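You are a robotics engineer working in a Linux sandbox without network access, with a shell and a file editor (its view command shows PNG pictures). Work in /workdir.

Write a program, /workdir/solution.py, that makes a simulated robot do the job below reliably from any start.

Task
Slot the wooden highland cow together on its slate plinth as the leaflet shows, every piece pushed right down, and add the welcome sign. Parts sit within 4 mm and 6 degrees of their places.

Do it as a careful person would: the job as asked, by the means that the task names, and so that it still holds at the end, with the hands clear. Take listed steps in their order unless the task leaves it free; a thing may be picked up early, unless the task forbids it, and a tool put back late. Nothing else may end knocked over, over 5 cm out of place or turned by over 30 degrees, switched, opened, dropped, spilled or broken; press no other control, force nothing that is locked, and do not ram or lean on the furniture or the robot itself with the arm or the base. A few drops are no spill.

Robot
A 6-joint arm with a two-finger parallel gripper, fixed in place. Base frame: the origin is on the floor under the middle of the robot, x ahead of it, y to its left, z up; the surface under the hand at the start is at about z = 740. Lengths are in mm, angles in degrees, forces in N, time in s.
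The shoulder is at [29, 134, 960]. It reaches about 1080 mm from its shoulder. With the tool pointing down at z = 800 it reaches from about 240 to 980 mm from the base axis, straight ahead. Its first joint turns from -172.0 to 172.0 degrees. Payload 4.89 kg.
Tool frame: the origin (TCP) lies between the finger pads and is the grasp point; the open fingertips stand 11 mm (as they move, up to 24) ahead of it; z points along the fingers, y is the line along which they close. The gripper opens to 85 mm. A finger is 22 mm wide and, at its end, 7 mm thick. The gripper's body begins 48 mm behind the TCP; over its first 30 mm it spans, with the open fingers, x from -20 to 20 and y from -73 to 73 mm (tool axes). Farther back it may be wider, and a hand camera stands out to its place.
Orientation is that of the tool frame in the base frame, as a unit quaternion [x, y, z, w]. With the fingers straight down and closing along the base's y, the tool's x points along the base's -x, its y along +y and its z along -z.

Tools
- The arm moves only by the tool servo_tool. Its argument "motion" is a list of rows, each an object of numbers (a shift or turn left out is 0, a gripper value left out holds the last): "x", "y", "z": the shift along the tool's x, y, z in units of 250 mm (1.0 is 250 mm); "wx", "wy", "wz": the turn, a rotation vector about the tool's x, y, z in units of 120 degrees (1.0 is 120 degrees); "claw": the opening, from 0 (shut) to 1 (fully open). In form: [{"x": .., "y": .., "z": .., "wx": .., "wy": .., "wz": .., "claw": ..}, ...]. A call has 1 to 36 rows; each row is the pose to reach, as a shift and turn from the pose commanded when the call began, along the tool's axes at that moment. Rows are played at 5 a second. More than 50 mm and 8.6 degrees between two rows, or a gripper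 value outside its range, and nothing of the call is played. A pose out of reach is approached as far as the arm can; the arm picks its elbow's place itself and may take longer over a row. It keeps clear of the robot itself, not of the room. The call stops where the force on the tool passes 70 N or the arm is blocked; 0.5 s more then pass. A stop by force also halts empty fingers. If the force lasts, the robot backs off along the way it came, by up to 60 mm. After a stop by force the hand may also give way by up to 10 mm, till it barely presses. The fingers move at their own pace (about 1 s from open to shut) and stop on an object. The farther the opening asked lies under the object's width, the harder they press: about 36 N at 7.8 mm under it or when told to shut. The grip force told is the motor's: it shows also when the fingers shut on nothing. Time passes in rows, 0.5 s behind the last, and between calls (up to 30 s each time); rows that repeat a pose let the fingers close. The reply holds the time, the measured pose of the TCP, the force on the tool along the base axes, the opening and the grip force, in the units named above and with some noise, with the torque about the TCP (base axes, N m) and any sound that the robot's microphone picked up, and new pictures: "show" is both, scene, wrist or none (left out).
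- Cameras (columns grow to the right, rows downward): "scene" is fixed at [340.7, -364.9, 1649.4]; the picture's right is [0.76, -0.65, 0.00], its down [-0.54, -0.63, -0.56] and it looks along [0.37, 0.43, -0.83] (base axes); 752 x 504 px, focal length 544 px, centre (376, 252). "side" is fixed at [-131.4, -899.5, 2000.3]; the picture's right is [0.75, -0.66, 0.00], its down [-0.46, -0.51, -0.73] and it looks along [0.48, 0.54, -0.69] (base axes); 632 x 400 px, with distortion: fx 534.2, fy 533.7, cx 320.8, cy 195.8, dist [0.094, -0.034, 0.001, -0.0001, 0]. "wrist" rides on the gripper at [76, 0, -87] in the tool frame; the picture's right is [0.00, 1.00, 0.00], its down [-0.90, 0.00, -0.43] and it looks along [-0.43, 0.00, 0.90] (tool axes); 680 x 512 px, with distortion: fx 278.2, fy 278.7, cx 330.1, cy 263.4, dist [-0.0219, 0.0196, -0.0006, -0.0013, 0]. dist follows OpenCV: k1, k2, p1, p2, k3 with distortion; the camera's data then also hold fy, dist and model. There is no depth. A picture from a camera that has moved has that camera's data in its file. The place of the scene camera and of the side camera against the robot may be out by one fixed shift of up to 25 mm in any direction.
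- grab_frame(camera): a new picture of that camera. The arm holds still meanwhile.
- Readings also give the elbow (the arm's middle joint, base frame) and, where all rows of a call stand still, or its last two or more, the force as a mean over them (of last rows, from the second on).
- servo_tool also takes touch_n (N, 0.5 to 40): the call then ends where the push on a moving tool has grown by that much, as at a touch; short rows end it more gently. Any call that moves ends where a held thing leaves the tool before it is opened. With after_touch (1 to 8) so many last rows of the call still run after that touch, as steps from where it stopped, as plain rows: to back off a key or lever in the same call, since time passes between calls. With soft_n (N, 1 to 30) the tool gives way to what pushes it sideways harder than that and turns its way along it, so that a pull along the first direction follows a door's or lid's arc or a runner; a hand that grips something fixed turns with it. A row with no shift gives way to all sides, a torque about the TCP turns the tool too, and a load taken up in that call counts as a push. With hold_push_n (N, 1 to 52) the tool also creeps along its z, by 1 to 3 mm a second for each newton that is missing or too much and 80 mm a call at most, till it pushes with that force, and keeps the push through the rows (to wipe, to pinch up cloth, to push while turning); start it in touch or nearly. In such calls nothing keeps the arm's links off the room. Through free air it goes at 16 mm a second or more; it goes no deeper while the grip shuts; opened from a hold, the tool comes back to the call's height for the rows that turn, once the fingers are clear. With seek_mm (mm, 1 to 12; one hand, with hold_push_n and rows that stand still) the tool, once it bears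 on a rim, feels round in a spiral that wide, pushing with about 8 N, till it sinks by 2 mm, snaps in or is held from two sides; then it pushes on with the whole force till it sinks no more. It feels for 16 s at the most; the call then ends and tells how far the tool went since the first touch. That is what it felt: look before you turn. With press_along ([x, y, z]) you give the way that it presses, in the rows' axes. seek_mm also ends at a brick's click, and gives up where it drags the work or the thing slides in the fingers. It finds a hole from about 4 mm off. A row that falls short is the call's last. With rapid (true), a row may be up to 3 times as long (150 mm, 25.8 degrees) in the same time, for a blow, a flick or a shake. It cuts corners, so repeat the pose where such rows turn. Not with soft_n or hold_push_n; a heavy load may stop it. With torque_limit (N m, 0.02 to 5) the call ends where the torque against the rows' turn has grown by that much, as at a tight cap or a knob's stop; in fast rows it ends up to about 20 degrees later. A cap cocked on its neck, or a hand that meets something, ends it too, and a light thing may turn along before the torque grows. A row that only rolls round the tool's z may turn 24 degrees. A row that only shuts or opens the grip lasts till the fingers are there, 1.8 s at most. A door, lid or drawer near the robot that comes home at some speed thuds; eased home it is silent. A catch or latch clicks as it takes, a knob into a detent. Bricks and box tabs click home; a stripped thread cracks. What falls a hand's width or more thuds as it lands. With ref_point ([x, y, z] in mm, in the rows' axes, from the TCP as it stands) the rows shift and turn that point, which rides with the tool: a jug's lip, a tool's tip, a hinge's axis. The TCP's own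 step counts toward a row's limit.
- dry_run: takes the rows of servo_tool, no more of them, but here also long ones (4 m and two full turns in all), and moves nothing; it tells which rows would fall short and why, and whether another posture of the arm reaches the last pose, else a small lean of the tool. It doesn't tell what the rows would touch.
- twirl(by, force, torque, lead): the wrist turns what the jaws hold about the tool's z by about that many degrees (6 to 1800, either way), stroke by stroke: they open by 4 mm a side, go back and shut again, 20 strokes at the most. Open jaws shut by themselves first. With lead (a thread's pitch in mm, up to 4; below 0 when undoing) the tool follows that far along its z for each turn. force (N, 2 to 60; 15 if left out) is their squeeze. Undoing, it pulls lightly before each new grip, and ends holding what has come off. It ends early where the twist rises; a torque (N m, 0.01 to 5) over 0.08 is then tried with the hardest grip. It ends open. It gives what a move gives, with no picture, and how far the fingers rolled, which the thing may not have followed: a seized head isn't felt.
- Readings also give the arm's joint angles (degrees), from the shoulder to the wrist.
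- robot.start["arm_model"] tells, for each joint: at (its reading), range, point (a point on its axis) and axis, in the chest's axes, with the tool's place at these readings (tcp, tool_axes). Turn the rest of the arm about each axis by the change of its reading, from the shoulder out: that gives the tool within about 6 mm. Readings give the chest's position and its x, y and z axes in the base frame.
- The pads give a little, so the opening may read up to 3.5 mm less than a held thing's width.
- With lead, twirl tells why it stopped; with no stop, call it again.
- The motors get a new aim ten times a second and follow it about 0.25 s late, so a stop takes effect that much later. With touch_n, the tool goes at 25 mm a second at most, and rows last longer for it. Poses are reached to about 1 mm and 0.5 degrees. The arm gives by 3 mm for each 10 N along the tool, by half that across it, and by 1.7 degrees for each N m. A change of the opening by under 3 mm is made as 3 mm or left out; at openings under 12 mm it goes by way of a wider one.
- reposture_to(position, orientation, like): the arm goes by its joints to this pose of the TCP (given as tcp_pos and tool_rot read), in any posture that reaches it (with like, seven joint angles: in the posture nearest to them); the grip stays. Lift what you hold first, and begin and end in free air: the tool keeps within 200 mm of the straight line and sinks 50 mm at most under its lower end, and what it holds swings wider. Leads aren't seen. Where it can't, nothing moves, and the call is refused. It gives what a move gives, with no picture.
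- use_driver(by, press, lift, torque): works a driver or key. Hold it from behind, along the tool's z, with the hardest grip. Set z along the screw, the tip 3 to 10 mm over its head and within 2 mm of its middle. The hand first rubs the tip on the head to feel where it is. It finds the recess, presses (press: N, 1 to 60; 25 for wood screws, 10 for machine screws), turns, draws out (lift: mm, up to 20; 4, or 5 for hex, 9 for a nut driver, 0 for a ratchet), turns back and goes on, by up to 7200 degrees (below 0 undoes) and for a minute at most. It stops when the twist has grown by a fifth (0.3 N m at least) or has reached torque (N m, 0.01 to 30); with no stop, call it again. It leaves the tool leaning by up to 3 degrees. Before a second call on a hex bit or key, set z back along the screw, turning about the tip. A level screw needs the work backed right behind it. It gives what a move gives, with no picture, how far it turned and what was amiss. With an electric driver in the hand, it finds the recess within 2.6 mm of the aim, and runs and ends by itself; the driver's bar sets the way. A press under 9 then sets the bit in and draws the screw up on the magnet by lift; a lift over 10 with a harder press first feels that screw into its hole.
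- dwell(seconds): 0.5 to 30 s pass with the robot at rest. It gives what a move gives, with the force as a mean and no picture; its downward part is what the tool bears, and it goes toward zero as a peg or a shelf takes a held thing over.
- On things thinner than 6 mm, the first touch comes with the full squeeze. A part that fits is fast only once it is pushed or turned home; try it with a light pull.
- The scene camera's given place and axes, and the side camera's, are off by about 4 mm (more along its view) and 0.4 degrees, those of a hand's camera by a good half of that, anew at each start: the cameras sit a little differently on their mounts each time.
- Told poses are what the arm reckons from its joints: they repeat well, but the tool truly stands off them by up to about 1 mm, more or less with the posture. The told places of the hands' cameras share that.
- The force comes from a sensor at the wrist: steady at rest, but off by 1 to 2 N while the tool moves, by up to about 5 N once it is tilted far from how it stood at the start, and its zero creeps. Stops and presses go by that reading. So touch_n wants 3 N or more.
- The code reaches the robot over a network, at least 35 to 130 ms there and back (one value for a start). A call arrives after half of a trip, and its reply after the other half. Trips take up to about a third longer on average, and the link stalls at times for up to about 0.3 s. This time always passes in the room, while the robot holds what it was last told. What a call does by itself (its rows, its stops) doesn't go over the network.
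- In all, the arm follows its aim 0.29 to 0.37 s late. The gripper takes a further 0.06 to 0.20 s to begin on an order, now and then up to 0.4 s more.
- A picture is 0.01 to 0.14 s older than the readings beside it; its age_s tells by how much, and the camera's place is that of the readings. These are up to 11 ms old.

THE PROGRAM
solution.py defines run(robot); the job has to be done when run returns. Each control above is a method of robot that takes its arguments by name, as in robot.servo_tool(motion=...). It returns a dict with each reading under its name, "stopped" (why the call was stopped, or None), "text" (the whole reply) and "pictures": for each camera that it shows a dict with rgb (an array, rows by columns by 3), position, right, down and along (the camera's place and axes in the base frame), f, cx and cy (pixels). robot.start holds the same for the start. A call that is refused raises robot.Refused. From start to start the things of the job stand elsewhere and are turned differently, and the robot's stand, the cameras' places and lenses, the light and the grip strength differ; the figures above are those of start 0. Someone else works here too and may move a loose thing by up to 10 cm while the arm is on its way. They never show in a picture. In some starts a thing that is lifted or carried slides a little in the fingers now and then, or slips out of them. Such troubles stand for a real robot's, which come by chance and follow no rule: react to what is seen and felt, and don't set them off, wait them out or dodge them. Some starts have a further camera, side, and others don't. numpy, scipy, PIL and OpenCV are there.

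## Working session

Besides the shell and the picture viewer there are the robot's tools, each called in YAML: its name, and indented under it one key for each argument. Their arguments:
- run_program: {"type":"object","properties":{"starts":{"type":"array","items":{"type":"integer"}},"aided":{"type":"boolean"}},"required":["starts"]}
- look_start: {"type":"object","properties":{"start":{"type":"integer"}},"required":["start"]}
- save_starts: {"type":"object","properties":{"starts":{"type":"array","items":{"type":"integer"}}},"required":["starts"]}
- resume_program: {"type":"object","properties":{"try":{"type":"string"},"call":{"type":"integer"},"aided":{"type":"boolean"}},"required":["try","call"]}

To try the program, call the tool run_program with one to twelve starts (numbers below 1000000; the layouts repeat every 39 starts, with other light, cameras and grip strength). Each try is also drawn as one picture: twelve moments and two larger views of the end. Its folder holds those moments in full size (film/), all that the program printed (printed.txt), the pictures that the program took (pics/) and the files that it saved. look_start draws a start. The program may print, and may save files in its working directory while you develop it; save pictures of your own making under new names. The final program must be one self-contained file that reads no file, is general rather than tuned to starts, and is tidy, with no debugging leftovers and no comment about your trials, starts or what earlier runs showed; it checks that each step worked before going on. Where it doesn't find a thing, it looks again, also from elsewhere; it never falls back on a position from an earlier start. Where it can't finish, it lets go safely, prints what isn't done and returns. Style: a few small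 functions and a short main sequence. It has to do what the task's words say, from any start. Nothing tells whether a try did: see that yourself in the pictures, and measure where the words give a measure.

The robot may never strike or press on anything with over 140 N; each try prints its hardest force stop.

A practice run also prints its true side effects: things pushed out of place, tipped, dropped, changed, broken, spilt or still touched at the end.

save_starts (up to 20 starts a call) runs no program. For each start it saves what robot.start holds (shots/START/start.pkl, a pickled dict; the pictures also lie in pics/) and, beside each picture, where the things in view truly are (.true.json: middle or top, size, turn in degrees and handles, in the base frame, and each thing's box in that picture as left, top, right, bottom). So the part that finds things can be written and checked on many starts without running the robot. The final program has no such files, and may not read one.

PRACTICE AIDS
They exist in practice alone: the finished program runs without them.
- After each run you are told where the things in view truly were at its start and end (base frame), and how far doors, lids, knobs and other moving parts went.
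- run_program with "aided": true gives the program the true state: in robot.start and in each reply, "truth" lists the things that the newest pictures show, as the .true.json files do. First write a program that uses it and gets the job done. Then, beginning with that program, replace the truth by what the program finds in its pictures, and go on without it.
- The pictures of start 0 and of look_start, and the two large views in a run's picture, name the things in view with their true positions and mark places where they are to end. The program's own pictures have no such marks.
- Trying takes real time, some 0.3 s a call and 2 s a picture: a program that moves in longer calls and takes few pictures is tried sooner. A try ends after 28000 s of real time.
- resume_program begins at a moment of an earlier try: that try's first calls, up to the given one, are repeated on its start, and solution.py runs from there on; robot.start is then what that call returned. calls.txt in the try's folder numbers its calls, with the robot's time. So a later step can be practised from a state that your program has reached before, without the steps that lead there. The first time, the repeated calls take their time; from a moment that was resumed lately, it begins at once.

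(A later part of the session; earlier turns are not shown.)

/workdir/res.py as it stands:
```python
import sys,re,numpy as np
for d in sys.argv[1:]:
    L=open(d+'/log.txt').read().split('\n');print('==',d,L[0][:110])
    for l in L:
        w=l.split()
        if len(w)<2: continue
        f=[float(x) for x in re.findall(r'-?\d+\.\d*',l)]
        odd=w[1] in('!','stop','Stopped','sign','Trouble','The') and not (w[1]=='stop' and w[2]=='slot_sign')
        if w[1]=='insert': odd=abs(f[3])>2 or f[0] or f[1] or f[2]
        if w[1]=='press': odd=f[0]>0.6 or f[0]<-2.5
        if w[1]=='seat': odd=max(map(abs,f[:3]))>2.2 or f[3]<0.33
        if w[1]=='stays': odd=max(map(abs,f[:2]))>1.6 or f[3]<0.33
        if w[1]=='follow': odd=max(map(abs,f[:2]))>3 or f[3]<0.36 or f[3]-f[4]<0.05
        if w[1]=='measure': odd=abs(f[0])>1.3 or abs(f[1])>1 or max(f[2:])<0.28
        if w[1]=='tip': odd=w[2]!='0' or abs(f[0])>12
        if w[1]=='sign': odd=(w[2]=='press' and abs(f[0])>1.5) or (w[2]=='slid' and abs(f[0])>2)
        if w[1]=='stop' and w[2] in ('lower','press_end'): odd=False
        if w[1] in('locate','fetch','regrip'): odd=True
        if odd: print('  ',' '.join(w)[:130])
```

run_program:
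  starts: [159,160,161,162,163,164,165,166,167,172,173,174]
  aided: true

```text
start 159: the program ran to its end; ended at 736 s after 354 calls; force stops 0; side effects: none; picture: runs/042_start159/film.png
truly, at the start (base frame, mm): large rib middle [710.0, 374.0, 794.0], turned -8.0 degrees; pair of legs middle [705.0, 341.0, 790.0], turned -8.0 degrees; cow face middle [700.0, 307.0, 780.0], turned -8.0 degrees; small rib middle [696.0, 273.0, 783.0], turned -8.0 degrees; cow muzzle middle [691.0, 240.0, 767.0], turned -8.0 degrees; medium rib middle [686.0, 206.0, 789.0], turned -8.0 degrees; cow tail middle [695.0, -227.0, 778.0], turned 9.0 degrees; medium rib middle [701.0, -261.0, 789.0], turned 9.0 degrees; pair of horns middle [706.0, -294.0, 783.0], turned 9.0 degrees; pair of legs middle [711.0, -328.0, 790.0], turned 9.0 degrees; small rib middle [716.0, -362.0, 783.0], turned 9.0 degrees; cow fringe middle [721.0, -395.0, 769.0], turned 9.0 degrees; large rib middle [726.0, -429.0, 794.0], turned 9.0 degrees; cow backbone middle [820.0, 375.0, 783.0], turned -81.0 degrees; welcome sign middle [862.0, -270.0, 765.0], turned -113.0 degrees; slotted holder middle [698.0, 290.0, 749.0], turned -98.0 degrees
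truly, at the end (base frame, mm): large rib middle [790.0, 2.0, 837.0], turned 0.0 degrees; pair of legs middle [790.0, 38.0, 790.0], turned 0.0 degrees; cow face middle [789.0, 94.0, 854.0], turned 0.0 degrees; small rib middle [790.0, 50.0, 835.0], turned 0.0 degrees; cow muzzle middle [790.0, 136.0, 831.0], turned 0.0 degrees; medium rib middle [790.0, 26.0, 836.0], turned 1.0 degrees; cow tail middle [790.0, -94.0, 838.0], turned 0.0 degrees; medium rib middle [790.0, -46.0, 836.0], turned 0.0 degrees; pair of horns middle [790.0, 73.0, 871.0], turned 0.0 degrees; pair of legs middle [790.0, -58.0, 790.0], turned 0.0 degrees; small rib middle [790.0, -70.0, 835.0], turned 0.0 degrees; cow fringe middle [790.0, 115.0, 869.0], turned 0.0 degrees; large rib middle [790.0, -22.0, 837.0], turned 0.0 degrees; cow backbone middle [790.0, 20.0, 837.0], turned -90.0 degrees; welcome sign middle [734.0, -1.0, 765.0], turned -90.0 degrees; slate plinth middle [790.0, 0.0, 750.0], turned -90.0 degrees
Done

start 160: the program ran to its end; ended at 814 s after 378 calls; force stops 0; side effects: none; picture: runs/042_start160/film.png
truly, at the start (base frame, mm): large rib middle [827.0, 433.0, 794.0], turned -36.0 degrees; pair of legs middle [807.0, 406.0, 790.0], turned -36.0 degrees; cow face middle [787.0, 378.0, 780.0], turned -36.0 degrees; small rib middle [767.0, 351.0, 783.0], turned -36.0 degrees; cow muzzle middle [747.0, 323.0, 767.0], turned -36.0 degrees; medium rib middle [727.0, 296.0, 789.0], turned -36.0 degrees; cow tail middle [729.0, -148.0, 778.0], turned -6.0 degrees; medium rib middle [725.0, -182.0, 789.0], turned -6.0 degrees; pair of horns middle [721.0, -216.0, 783.0], turned -6.0 degrees; pair of legs middle [718.0, -250.0, 790.0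], turned -6.0 degrees; small rib middle [714.0, -283.0, 783.0], turned -6.0 degrees; cow fringe middle [710.0, -317.0, 769.0], turned -6.0 degrees; large rib middle [706.0, -351.0, 794.0], turned -6.0 degrees; cow backbone middle [959.0, 272.0, 783.0], turned -86.0 degrees; welcome sign middle [901.0, -267.0, 765.0], turned -99.0 degrees
truly, at the end (base frame, mm): large rib middle [840.0, 52.0, 837.0], turned 0.0 degrees; pair of legs middle [840.0, 88.0, 790.0], turned 0.0 degrees; cow face middle [840.0, 144.0, 854.0], turned 0.0 degrees; small rib middle [840.0, 100.0, 835.0], turned -1.0 degrees; cow muzzle middle [840.0, 186.0, 831.0], turned 0.0 degrees; medium rib middle [840.0, 76.0, 836.0], turned -1.0 degrees; cow tail middle [840.0, -44.0, 838.0], turned -1.0 degrees; medium rib middle [840.0, 4.0, 836.0], turned 0.0 degrees; pair of horns middle [840.0, 123.0, 871.0], turned -1.0 degrees; pair of legs middle [840.0, -8.0, 790.0], turned 0.0 degrees; small rib middle [840.0, -20.0, 835.0], turned 0.0 degrees; cow fringe middle [840.0, 165.0, 869.0], turned 0.0 degrees; large rib middle [840.0, 28.0, 837.0], turned 0.0 degrees; cow backbone middle [840.0, 70.0, 837.0], turned -90.0 degrees; welcome sign middle [784.0, 50.0, 765.0], turned -90.0 degrees; slate plinth middle [840.0, 50.0, 750.0], turned -90.0 degrees
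Trouble with the legs: the hand is empty
Done

start 161: the program ran to its end; ended at 693 s after 350 calls; force stops 0; side effects: none; picture: runs/042_start161/film.png
truly, at the start (base frame, mm): large rib middle [739.0, 299.0, 794.0], turned -14.0 degrees; pair of legs middle [731.0, 266.0, 790.0], turned -14.0 degrees; cow face middle [723.0, 233.0, 780.0], turned -14.0 degrees; small rib middle [714.0, 200.0, 783.0], turned -14.0 degrees; cow muzzle middle [706.0, 167.0, 767.0], turned -14.0 degrees; medium rib middle [697.0, 134.0, 789.0], turned -14.0 degrees; cow tail middle [655.0, -278.0, 778.0], turned 20.0 degrees; medium rib middle [667.0, -310.0, 789.0], turned 20.0 degrees; pair of horns middle [678.0, -342.0, 783.0], turned 20.0 degrees; pair of legs middle [689.0, -374.0, 790.0], turned 20.0 degrees; small rib middle [701.0, -406.0, 783.0], turned 20.0 degrees; cow fringe middle [712.0, -438.0, 769.0], turned 20.0 degrees; large rib middle [724.0, -470.0, 794.0], turned 20.0 degrees; cow backbone middle [859.0, 244.0, 783.0], turned -104.0 degrees; welcome sign middle [958.0, -320.0, 765.0], turned -114.0 degrees; slotted holder middle [689.0, -374.0, 749.0], turned -70.0 degrees
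truly, at the end (base frame, mm): large rib middle [790.0, -122.0, 837.0], turned 0.0 degrees; pair of legs middle [790.0, -158.0, 790.0], turned 0.0 degrees; cow face middle [789.0, -6.0, 854.0], turned 0.0 degrees; small rib middle [790.0, -50.0, 835.0], turned 0.0 degrees; cow muzzle middle [789.0, 36.0, 831.0], turned 0.0 degrees; medium rib middle [790.0, -74.0, 836.0], turned 0.0 degrees; cow tail middle [790.0, -195.0, 838.0], turned 0.0 degrees; medium rib middle [790.0, -146.0, 836.0], turned 0.0 degrees; pair of horns middle [790.0, -27.0, 871.0], turned 0.0 degrees; pair of legs middle [790.0, -62.0, 790.0], turned 0.0 degrees; small rib middle [790.0, -170.0, 835.0], turned 0.0 degrees; cow fringe middle [790.0, 15.0, 869.0], turned 0.0 degrees; large rib middle [790.0, -98.0, 837.0], turned 0.0 degrees; cow backbone middle [790.0, -80.0, 837.0], turned -90.0 degrees; welcome sign middle [734.0, -100.0, 765.0], turned -90.0 degrees; slate plinth middle [790.0, -100.0, 750.0], turned -90.0 degrees
Done

start 162: the program ran to its end; ended at 720 s after 350 calls; force stops 0; side effects: none; picture: runs/042_start162/film.png
truly, at the start (base frame, mm): large rib middle [756.0, 311.0, 794.0], turned -19.0 degrees; pair of legs middle [744.0, 279.0, 790.0], turned -19.0 degrees; cow face middle [733.0, 247.0, 780.0], turned -19.0 degrees; small rib middle [722.0, 215.0, 783.0], turned -19.0 degrees; cow muzzle middle [710.0, 182.0, 767.0], turned -19.0 degrees; medium rib middle [699.0, 150.0, 789.0], turned -19.0 degrees; cow tail middle [679.0, -307.0, 778.0], turned 28.0 degrees; medium rib middle [695.0, -337.0, 789.0], turned 28.0 degrees; pair of horns middle [710.0, -367.0, 783.0], turned 28.0 degrees; pair of legs middle [726.0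, -397.0, 790.0], turned 28.0 degrees; small rib middle [742.0, -427.0, 783.0], turned 28.0 degrees; cow fringe middle [758.0, -457.0, 769.0], turned 28.0 degrees; large rib middle [774.0, -487.0, 794.0], turned 28.0 degrees; cow backbone middle [1023.0, 208.0, 783.0], turned -100.0 degrees; welcome sign middle [890.0, -414.0, 765.0], turned -86.0 degrees; slotted holder middle [726.0, -397.0, 749.0], turned -62.0 degrees
truly, at the end (base frame, mm): large rib middle [840.0, -122.0, 837.0], turned 0.0 degrees; pair of legs middle [840.0, -158.0, 790.0], turned 0.0 degrees; cow face middle [840.0, -6.0, 854.0], turned 0.0 degrees; small rib middle [840.0, -50.0, 835.0], turned 0.0 degrees; cow muzzle middle [840.0, 36.0, 831.0], turned 0.0 degrees; medium rib middle [840.0, -74.0, 836.0], turned 0.0 degrees; cow tail middle [840.0, -194.0, 838.0], turned 0.0 degrees; medium rib middle [840.0, -146.0, 836.0], turned 0.0 degrees; pair of horns middle [840.0, -27.0, 871.0], turned 0.0 degrees; pair of legs middle [840.0, -62.0, 790.0], turned 0.0 degrees; small rib middle [840.0, -170.0, 835.0], turned 1.0 degrees; cow fringe middle [840.0, 15.0, 869.0], turned 0.0 degrees; large rib middle [840.0, -98.0, 837.0], turned 0.0 degrees; cow backbone middle [840.0, -80.0, 837.0], turned -90.0 degrees; welcome sign middle [784.0, -100.0, 765.0], turned -90.0 degrees; slate plinth middle [840.0, -100.0, 750.0], turned -90.0 degrees
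Done

start 163: the program ran to its end; ended at 697 s after 348 calls; force stops 0; side effects: none; picture: runs/042_start163/film.png
truly, at the start (base frame, mm): large rib middle [781.0, 267.0, 794.0], turned -25.0 degrees; pair of legs middle [767.0, 236.0, 790.0], turned -25.0 degrees; cow face middle [753.0, 205.0, 780.0], turned -25.0 degrees; small rib middle [739.0, 174.0, 783.0], turned -25.0 degrees; cow muzzle middle [725.0, 143.0, 767.0], turned -25.0 degrees; medium rib middle [710.0, 112.0, 789.0], turned -25.0 degrees; cow tail middle [755.0, -301.0, 778.0], turned -9.0 degrees; medium rib middle [750.0, -334.0, 789.0], turned -9.0 degrees; pair of horns middle [744.0, -368.0, 783.0], turned -9.0 degrees; pair of legs middle [739.0, -402.0, 790.0], turned -9.0 degrees; small rib middle [734.0, -435.0, 783.0], turned -9.0 degrees; cow fringe middle [728.0, -469.0, 769.0], turned -9.0 degrees; large rib middle [723.0, -502.0, 794.0], turned -9.0 degrees; cow backbone middle [913.0, 216.0, 783.0], turned -85.0 degrees; welcome sign middle [851.0, -346.0, 765.0], turned -89.0 degrees; slotted holder middle [739.0, -402.0, 749.0], turned -99.0 degrees
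truly, at the end (base frame, mm): large rib middle [840.0, -98.0, 837.0], turned 0.0 degrees; pair of legs middle [840.0, -62.0, 790.0], turned 0.0 degrees; cow face middle [840.0, -6.0, 854.0], turned 0.0 degrees; small rib middle [840.0, -50.0, 835.0], turned -1.0 degrees; cow muzzle middle [840.0, 36.0, 831.0], turned 0.0 degrees; medium rib middle [840.0, -74.0, 836.0], turned 0.0 degrees; cow tail middle [840.0, -194.0, 838.0], turned 0.0 degrees; medium rib middle [840.0, -146.0, 836.0], turned 0.0 degrees; pair of horns middle [840.0, -27.0, 871.0], turned 0.0 degrees; pair of legs middle [840.0, -158.0, 790.0], turned 0.0 degrees; small rib middle [840.0, -170.0, 835.0], turned 0.0 degrees; cow fringe middle [840.0, 15.0, 869.0], turned 0.0 degrees; large rib middle [840.0, -122.0, 837.0], turned 0.0 degrees; cow backbone middle [840.0, -79.0, 837.0], turned -90.0 degrees; welcome sign middle [784.0, -100.0, 765.0], turned -90.0 degrees; slate plinth middle [840.0, -100.0, 750.0], turned -90.0 degrees
Done

start 164: the program ran to its end; ended at 714 s after 356 calls; force stops 0; side effects: none; picture: runs/042_start164/film.png
truly, at the start (base frame, mm): large rib middle [781.0, 364.0, 794.0], turned 9.0 degrees; pair of legs middle [786.0, 330.0, 790.0], turned 9.0 degrees; cow face middle [792.0, 297.0, 780.0], turned 9.0 degrees; small rib middle [797.0, 263.0, 783.0], turned 9.0 degrees; cow muzzle middle [802.0, 230.0, 767.0], turned 9.0 degrees; medium rib middle [808.0, 196.0, 789.0], turned 9.0 degrees; cow tail middle [766.0, -211.0, 778.0], turned -20.0 degrees; medium rib middle [754.0, -243.0, 789.0], turned -20.0 degrees; pair of horns middle [743.0, -275.0, 783.0], turned -20.0 degrees; pair of legs middle [731.0, -306.0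, 790.0], turned -20.0 degrees; small rib middle [719.0, -338.0, 783.0], turned -20.0 degrees; cow fringe middle [707.0, -370.0, 769.0], turned -20.0 degrees; large rib middle [695.0, -402.0, 794.0], turned -20.0 degrees; cow backbone middle [981.0, 317.0, 783.0], turned -91.0 degrees; welcome sign middle [869.0, -296.0, 765.0], turned -77.0 degrees; slate plinth middle [840.0, 0.0, 750.0], turned -90.0 degrees
truly, at the end (base frame, mm): large rib middle [840.0, 2.0, 837.0], turned 0.0 degrees; pair of legs middle [840.0, 38.0, 790.0], turned 0.0 degrees; cow face middle [840.0, 94.0, 854.0], turned 0.0 degrees; small rib middle [840.0, 50.0, 835.0], turned 0.0 degrees; cow muzzle middle [840.0, 136.0, 831.0], turned -1.0 degrees; medium rib middle [840.0, 26.0, 836.0], turned 0.0 degrees; cow tail middle [840.0, -94.0, 838.0], turned 0.0 degrees; medium rib middle [840.0, -46.0, 836.0], turned 0.0 degrees; pair of horns middle [840.0, 73.0, 871.0], turned 0.0 degrees; pair of legs middle [840.0, -58.0, 790.0], turned 0.0 degrees; small rib middle [840.0, -70.0, 835.0], turned 0.0 degrees; cow fringe middle [840.0, 115.0, 869.0], turned 0.0 degrees; large rib middle [840.0, -22.0, 837.0], turned 0.0 degrees; cow backbone middle [840.0, 20.0, 837.0], turned -90.0 degrees; welcome sign middle [784.0, -1.0, 765.0], turned -90.0 degrees; slate plinth middle [840.0, 0.0, 750.0], turned -90.0 degrees
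Done

start 165: the program ran to its end; ended at 345 s after 126 calls; force stops 0; side effects: none; picture: runs/042_start165/film.png
truly, at the start (base frame, mm): large rib middle [770.0, 448.0, 794.0], turned -8.0 degrees; pair of legs middle [765.0, 414.0, 790.0], turned -8.0 degrees; cow face middle [760.0, 380.0, 780.0], turned -8.0 degrees; small rib middle [755.0, 347.0, 783.0], turned -8.0 degrees; cow muzzle middle [750.0, 313.0, 767.0], turned -8.0 degrees; medium rib middle [745.0, 279.0, 789.0], turned -8.0 degrees; cow tail middle [816.0, -187.0, 778.0], turned -11.0 degrees; medium rib middle [810.0, -220.0, 789.0], turned -11.0 degrees; pair of horns middle [804.0, -254.0, 783.0], turned -11.0 degrees; pair of legs middle [798.0, -287.0, 790.0], turned -11.0 degrees; small rib middle [791.0, -320.0, 783.0], turned -11.0 degrees; cow fringe middle [785.0, -354.0, 769.0], turned -11.0 degrees; large rib middle [779.0, -387.0, 794.0], turned -11.0 degrees; cow backbone middle [949.0, 382.0, 783.0], turned -61.0 degrees; welcome sign middle [959.0, -216.0, 765.0], turned -129.0 degrees; slotted holder middle [798.0, -287.0, 749.0], turned -101.0 degrees
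truly, at the end (base frame, mm): large rib middle [770.0, 447.0, 794.0], turned -8.0 degrees; pair of legs middle [890.0, 88.0, 791.0], turned 0.0 degrees; cow face middle [760.0, 380.0, 780.0], turned -8.0 degrees; small rib middle [755.0, 346.0, 783.0], turned -8.0 degrees; cow muzzle middle [750.0, 313.0, 767.0], turned -8.0 degrees; medium rib middle [745.0, 279.0, 789.0], turned -8.0 degrees; cow tail middle [817.0, -188.0, 778.0], turned -11.0 degrees; medium rib middle [810.0, -221.0, 789.0], turned -11.0 degrees; pair of horns middle [804.0, -254.0, 783.0], turned -11.0 degrees; pair of legs middle [890.0, -8.0, 791.0], turned 0.0 degrees; small rib middle [791.0, -321.0, 783.0], turned -11.0 degrees; cow fringe middle [785.0, -355.0, 769.0], turned -11.0 degrees; large rib middle [778.0, -388.0, 794.0], turned -11.0 degrees; cow backbone middle [949.0, 382.0, 783.0], turned -61.0 degrees; welcome sign middle [959.0, -216.0, 765.0], turned -129.0 degrees; slate plinth middle [890.0, 50.0, 750.0], turned -90.0 degrees
Trouble with the backbone: the backbone's holder was not found
Stopped, as a piece is lost. Not done: backbone, large rib, large rib, medium rib, medium rib, small rib, small rib, horns, face, muzzle, fringe, tail, sign

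start 166: the program ran to its end; ended at 716 s after 356 calls; force stops 0; side effects: none; picture: runs/042_start166/film.png
truly, at the start (base frame, mm): large rib middle [880.0, 401.0, 794.0], turned 11.0 degrees; pair of legs middle [886.0, 368.0, 790.0], turned 11.0 degrees; cow face middle [893.0, 334.0, 780.0], turned 11.0 degrees; small rib middle [899.0, 301.0, 783.0], turned 11.0 degrees; cow muzzle middle [906.0, 268.0, 767.0], turned 11.0 degrees; medium rib middle [912.0, 234.0, 789.0], turned 11.0 degrees; cow tail middle [822.0, -148.0, 778.0], turned 26.0 degrees; medium rib middle [837.0, -178.0, 789.0], turned 26.0 degrees; pair of horns middle [852.0, -209.0, 783.0], turned 26.0 degrees; pair of legs middle [866.0, -240.0, 790.0], turned 26.0 degrees; small rib middle [881.0, -270.0, 783.0], turned 26.0 degrees; cow fringe middle [896.0, -301.0, 769.0], turned 26.0 degrees; large rib middle [911.0, -331.0, 794.0], turned 26.0 degrees; cow backbone middle [1008.0, 325.0, 783.0], turned -84.0 degrees; welcome sign middle [1029.0, -195.0, 765.0], turned -96.0 degrees; slate plinth middle [940.0, 50.0, 750.0], turned -90.0 degrees
truly, at the end (base frame, mm): large rib middle [940.0, 52.0, 837.0], turned 0.0 degrees; pair of legs middle [940.0, 88.0, 790.0], turned 0.0 degrees; cow face middle [940.0, 144.0, 854.0], turned 0.0 degrees; small rib middle [940.0, 100.0, 835.0], turned 0.0 degrees; cow muzzle middle [940.0, 186.0, 831.0], turned 0.0 degrees; medium rib middle [940.0, 76.0, 836.0], turned 0.0 degrees; cow tail middle [940.0, -44.0, 838.0], turned 0.0 degrees; medium rib middle [940.0, 4.0, 836.0], turned 0.0 degrees; pair of horns middle [940.0, 123.0, 871.0], turned 0.0 degrees; pair of legs middle [940.0, -8.0,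 790.0], turned 0.0 degrees; small rib middle [940.0, -20.0, 835.0], turned 0.0 degrees; cow fringe middle [940.0, 165.0, 869.0], turned 0.0 degrees; large rib middle [940.0, 28.0, 837.0], turned 0.0 degrees; cow backbone middle [940.0, 70.0, 837.0], turned -90.0 degrees; welcome sign middle [884.0, 49.0, 765.0], turned -90.0 degrees; slate plinth middle [940.0, 50.0, 750.0], turned -90.0 degrees
Done

start 167: the program ran to its end; ended at 875 s after 402 calls; force stops 0; side effects: none; picture: runs/042_start167/film.png
truly, at the start (base frame, mm): large rib middle [750.0, 473.0, 794.0], turned -23.0 degrees; pair of legs middle [737.0, 441.0, 790.0], turned -23.0 degrees; cow face middle [723.0, 410.0, 780.0], turned -23.0 degrees; small rib middle [710.0, 379.0, 783.0], turned -23.0 degrees; cow muzzle middle [697.0, 348.0, 767.0], turned -23.0 degrees; medium rib middle [683.0, 316.0, 789.0], turned -23.0 degrees; cow tail middle [719.0, -185.0, 778.0], turned 10.0 degrees; medium rib middle [724.0, -218.0, 789.0], turned 10.0 degrees; pair of horns middle [730.0, -252.0, 783.0], turned 10.0 degrees; pair of legs middle [736.0, -285.0, 790.0], turned 10.0 degrees; small rib middle [741.0, -319.0, 783.0], turned 10.0 degrees; cow fringe middle [747.0, -352.0, 769.0], turned 10.0 degrees; large rib middle [753.0, -386.0, 794.0], turned 10.0 degrees; cow backbone middle [881.0, 323.0, 783.0], turned -92.0 degrees; welcome sign middle [940.0, -203.0, 765.0], turned -56.0 degrees; slotted holder middle [736.0, -285.0, 749.0], turned -80.0 degrees
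truly, at the end (base frame, mm): large rib middle [790.0, 52.0, 837.0], turned 0.0 degrees; pair of legs middle [790.0, 88.0, 790.0], turned 0.0 degrees; cow face middle [790.0, 144.0, 854.0], turned 0.0 degrees; small rib middle [790.0, 100.0, 835.0], turned -1.0 degrees; cow muzzle middle [789.0, 186.0, 831.0], turned 0.0 degrees; medium rib middle [790.0, 76.0, 836.0], turned 0.0 degrees; cow tail middle [790.0, -44.0, 838.0], turned 0.0 degrees; medium rib middle [790.0, 4.0, 836.0], turned 0.0 degrees; pair of horns middle [790.0, 123.0, 871.0], turned 0.0 degrees; pair of legs middle [790.0, -8.0, 790.0], turned 0.0 degrees; small rib middle [790.0, -20.0, 835.0], turned 0.0 degrees; cow fringe middle [790.0, 165.0, 869.0], turned 0.0 degrees; large rib middle [790.0, 28.0, 837.0], turned 0.0 degrees; cow backbone middle [790.0, 70.0, 837.0], turned -90.0 degrees; welcome sign middle [734.0, 50.0, 765.0], turned -90.0 degrees; slate plinth middle [790.0, 50.0, 750.0], turned -90.0 degrees
Trouble with the legs: the hand is empty
Trouble with the legs: the hand is empty
Done

start 172: the program ran to its end; ended at 688 s after 358 calls; force stops 0; side effects: none; picture: runs/042_start172/film.png
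truly, at the start (base frame, mm): large rib middle [724.0, 300.0, 794.0], turned 3.0 degrees; pair of legs middle [725.0, 266.0, 790.0], turned 3.0 degrees; cow face middle [727.0, 232.0, 780.0], turned 3.0 degrees; small rib middle [728.0, 198.0, 783.0], turned 3.0 degrees; cow muzzle middle [730.0, 164.0, 767.0], turned 3.0 degrees; medium rib middle [732.0, 130.0, 789.0], turned 3.0 degrees; cow tail middle [745.0, -226.0, 778.0], turned 1.0 degrees; medium rib middle [746.0, -260.0, 789.0], turned 1.0 degrees; pair of horns middle [747.0, -294.0, 783.0], turned 1.0 degrees; pair of legs middle [748.0, -328.0, 790.0], turned 1.0 degrees; small rib middle [749.0, -362.0, 783.0], turned 1.0 degrees; cow fringe middle [749.0, -396.0, 769.0], turned 1.0 degrees; large rib middle [750.0, -430.0, 794.0], turned 1.0 degrees; cow backbone middle [974.0, 156.0, 783.0], turned -99.0 degrees; welcome sign middle [907.0, -280.0, 765.0], turned -81.0 degrees; slotted holder middle [748.0, -328.0, 749.0], turned -89.0 degrees
truly, at the end (base frame, mm): large rib middle [840.0, -48.0, 837.0], turned 0.0 degrees; pair of legs middle [840.0, -12.0, 790.0], turned 0.0 degrees; cow face middle [840.0, 44.0, 854.0], turned 0.0 degrees; small rib middle [840.0, 0.0, 835.0], turned 0.0 degrees; cow muzzle middle [840.0, 86.0, 831.0], turned 0.0 degrees; medium rib middle [840.0, -24.0, 836.0], turned 0.0 degrees; cow tail middle [840.0, -144.0, 838.0], turned 0.0 degrees; medium rib middle [840.0, -96.0, 836.0], turned 0.0 degrees; pair of horns middle [840.0, 23.0, 871.0], turned 0.0 degrees; pair of legs middle [840.0, -108.0, 790.0], turned 0.0 degrees; small rib middle [840.0, -120.0, 835.0], turned 0.0 degrees; cow fringe middle [839.0, 65.0, 869.0], turned 0.0 degrees; large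 rib middle [840.0, -72.0, 837.0], turned 0.0 degrees; cow backbone middle [840.0, -29.0, 837.0], turned -90.0 degrees; welcome sign middle [784.0, -51.0, 765.0], turned -90.0 degrees; slate plinth middle [840.0, -50.0, 750.0], turned -90.0 degrees
Done

start 173: the program ran to its end; ended at 1176 s after 495 calls; force stops 0; side effects: none; picture: runs/042_start173/film.png
truly, at the start (base frame, mm): large rib middle [858.0, 452.0, 794.0], turned -25.0 degrees; pair of legs middle [843.0, 421.0, 790.0], turned -25.0 degrees; cow face middle [829.0, 390.0, 780.0], turned -25.0 degrees; small rib middle [815.0, 359.0, 783.0], turned -25.0 degrees; cow muzzle middle [801.0, 328.0, 767.0], turned -25.0 degrees; medium rib middle [787.0, 297.0, 789.0], turned -25.0 degrees; cow tail middle [872.0, -91.0, 778.0], turned -26.0 degrees; medium rib middle [857.0, -121.0, 789.0], turned -26.0 degrees; pair of horns middle [842.0, -152.0, 783.0], turned -26.0 degrees; pair of legs middle [827.0, -182.0, 790.0], turned -26.0 degrees; small rib middle [812.0, -213.0, 783.0], turned -26.0 degrees; cow fringe middle [797.0, -244.0, 769.0], turned -26.0 degrees; large rib middle [783.0, -274.0, 794.0], turned -26.0 degrees; cow backbone middle [972.0, 474.0, 783.0], turned -89.0 degrees; welcome sign middle [971.0, -178.0, 765.0], turned -89.0 degrees; slate plinth middle [890.0, 100.0, 750.0], turned -90.0 degrees
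truly, at the end (base frame, mm): large rib middle [890.0, 102.0, 837.0], turned 0.0 degrees; pair of legs middle [890.0, 138.0, 790.0], turned 0.0 degrees; cow face middle [890.0, 194.0, 854.0], turned 0.0 degrees; small rib middle [890.0, 150.0, 835.0], turned 0.0 degrees; cow muzzle middle [890.0, 236.0, 831.0], turned 0.0 degrees; medium rib middle [890.0, 126.0, 836.0], turned -1.0 degrees; cow tail middle [890.0, 6.0, 838.0], turned -1.0 degrees; medium rib middle [889.0, 53.0, 836.0], turned 0.0 degrees; pair of horns middle [890.0, 173.0, 871.0], turned 0.0 degrees; pair of legs middle [890.0, 42.0, 790.0], turned 0.0 degrees; small rib middle [890.0, 30.0, 835.0], turned 0.0 degrees; cow fringe middle [890.0, 215.0, 869.0], turned 0.0 degrees; large rib middle [890.0, 78.0, 837.0], turned 0.0 degrees; cow backbone middle [890.0, 120.0, 837.0], turned -90.0 degrees; welcome sign middle [834.0, 100.0, 765.0], turned -90.0 degrees; slate plinth middle [890.0, 100.0, 750.0], turned -90.0 degrees
Trouble with the backbone: the fingers met something
Trouble with the backbone: the fingers met something
Trouble with the backbone: the fingers met something
Trouble with the backbone: the fingers met something
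Trouble with the face: the hand is empty
Done

start 174: the program ran to its end; ended at 737 s after 353 calls; force stops 0; side effects: none; picture: runs/042_start174/film.png
truly, at the start (base frame, mm): large rib middle [731.0, 448.0, 794.0], turned -13.0 degrees; pair of legs middle [723.0, 415.0, 790.0], turned -13.0 degrees; cow face middle [715.0, 382.0, 780.0], turned -13.0 degrees; small rib middle [707.0, 348.0, 783.0], turned -13.0 degrees; cow muzzle middle [700.0, 315.0, 767.0], turned -13.0 degrees; medium rib middle [692.0, 282.0, 789.0], turned -13.0 degrees; cow tail middle [780.0, -174.0, 778.0], turned -9.0 degrees; medium rib middle [774.0, -207.0, 789.0], turned -9.0 degrees; pair of horns middle [769.0, -241.0, 783.0], turned -9.0 degrees; pair of legs middle [763.0, -274.0, 790.0], turned -9.0 degrees; small rib middle [758.0, -308.0, 783.0], turned -9.0 degrees; cow fringe middle [752.0, -341.0, 769.0], turned -9.0 degrees; large rib middle [747.0, -375.0, 794.0], turned -9.0 degrees; cow backbone middle [839.0, 388.0, 783.0], turned -78.0 degrees; welcome sign middle [909.0, -205.0, 765.0], turned -70.0 degrees; slotted holder middle [711.0, 365.0, 749.0], turned -103.0 degrees
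truly, at the end (base frame, mm): large rib middle [840.0, 52.0, 837.0], turned 0.0 degrees; pair of legs middle [840.0, 88.0, 790.0], turned 0.0 degrees; cow face middle [840.0, 144.0, 854.0], turned 0.0 degrees; small rib middle [840.0, 100.0, 835.0], turned 0.0 degrees; cow muzzle middle [840.0, 185.0, 831.0], turned 0.0 degrees; medium rib middle [840.0, 76.0, 836.0], turned 0.0 degrees; cow tail middle [840.0, -45.0, 838.0], turned 0.0 degrees; medium rib middle [840.0, 4.0, 836.0], turned 0.0 degrees; pair of horns middle [840.0, 123.0, 871.0], turned 0.0 degrees; pair of legs middle [840.0, -8.0, 790.0], turned 0.0 degrees; small rib middle [840.0, -20.0, 835.0], turned 1.0 degrees; cow fringe middle [840.0, 165.0, 869.0], turned 0.0 degrees; large rib middle [840.0, 28.0, 837.0], turned 0.0 degrees; cow backbone middle [840.0, 70.0, 837.0], turned -90.0 degrees; welcome sign middle [784.0, 49.0, 765.0], turned -90.0 degrees; slate plinth middle [840.0, 50.0, 750.0], turned -90.0 degrees
Done
```

```bash
cd /workdir && python res.py runs/042_start165 runs/042_start173 | head -150; wc -l src/*.py
```

```text
== runs/042_start165 #27  plinth [891.18  49.78] 0.03 mount [0.54 0.42 0.11 0.14 0.02 0.02]
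   #30 follow rack [-0.33 0.05 -0.06] 0.41 0.36
   #50 measure legs [-0.08 0.03] 0.27
   #60 insert legs [0. 0. 0.] 12.70 [-2.7, 1.2, 7.1]
   #63 insert legs [0. 1.5 0. ] 0.20 [-0.3, 0.3, 0.9]
   #69 follow backbone's holder [-2.03 -7.11 1.53] 0.09 0.11
   #73 follow backbone's holder [0.15 0.25 0.06] 0.17 0.19
   #76 follow backbone's holder [0.71 0.3 0.03] 0.16 0.18
   #79 follow backbone's holder [1.57 0.19 0.09] 0.17 0.18
   #79 Trouble with the backbone: the backbone's holder was not found
   #100 locate backbone [815 35 779] 0.11 backbone's holder | [895 -5 769] 0.04 None | up -0.11
   #125 locate backbone [823 33 779] 0.09 backbone's holder | [887 64 833] 0.09 plinth | [887 64 833] 0.09 plinth | up -0.02
== runs/042_start173 #27  plinth [888.67  98.63] -0.18 mount [-1.2  -0.82 -0.01 -0.1  -0.02  0.03]
   #61 insert legs [0. 0. 0.] 2.40 [0.3, 0.7, 4.1]
   #70 stop pick [964.9, 441.7, 817.7] 36.80 [0.9, 0.4, -0.5] stopped in row 11: the force on the tool changed by as much as was ask
   #71 Trouble with the backbone: the fingers met something
   #93 locate backbone [971 463 779] 0.48 backbone's holder | [898 103 760] 0.03 None | up 0.01
   #98 stop pick [965.8, 441.9, 816.0] 37.50 [1.0, 0.7, -0.8] stopped in row 11: the force on the tool changed by as much as was ask
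   #99 Trouble with the backbone: the fingers met something
   #121 locate backbone [971 463 779] 0.48 backbone's holder | [888 109 833] 0.05 plinth | [888 109 833] 0.05 plinth | up 0.01
   #126 stop pick [967.5, 441.3, 813.7] 37.30 [0.9, 0.4, -0.6] stopped in row 11: the force on the tool changed by as much as was ask
   #127 Trouble with the backbone: the fingers met something
   #149 locate backbone [971 464 779] 0.48 backbone's holder | [895 99 756] 0.04 None | up 0.01
   #154 stop pick [965.9, 441.4, 815.0] 36.80 [0.8, 0.5, -0.9] stopped in row 11: the force on the tool changed by as much as was ask
   #155 Trouble with the backbone: the fingers met something
   #177 locate backbone [971 463 779] 0.49 backbone's holder | [889 109 833] 0.05 plinth | [889 109 833] 0.05 plinth | up 0.01
   #183 stop pick [946.6, 440.7, 814.1] 11.50 [1.7, 0.5, 0.1] stopped in row 8: the held thing left the tool; the commanded pose is
   #183 tip -31 tilt -0.00
   #189 insert backbone [0. 0. 0.] 3.50 [-0.1, -0.4, 5.5]
   #201 follow rack [-3.93 -4.12 1.73] 0.35 0.58
   #201 measure large rib [-2.47 5.12] 0.47
   #354 stop rise [815.6, 388.5, 992.7] 0.00 [0.0, -0.2, -1.3] stopped in row 4: the held thing left the tool; the commanded pose is
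   #354 Trouble with the face: the hand is empty
   #376 locate face [814 388 783] 0.30 rack | [826 386 798] 0.22 None | [888 192 857] 0.07 plinth | up -0.00
   #378 measure face [-1.64 0.3 ] 0.51
   #466 tip 6 tilt -0.00
   73 src/a_geom.py
  133 src/b_kit.py
  169 src/c_vision.py
  276 src/d_find.py
  165 src/e_arm.py
  110 src/f_grips.py
  179 src/g_bench.py
  376 src/h_job.py
 1481 total
```

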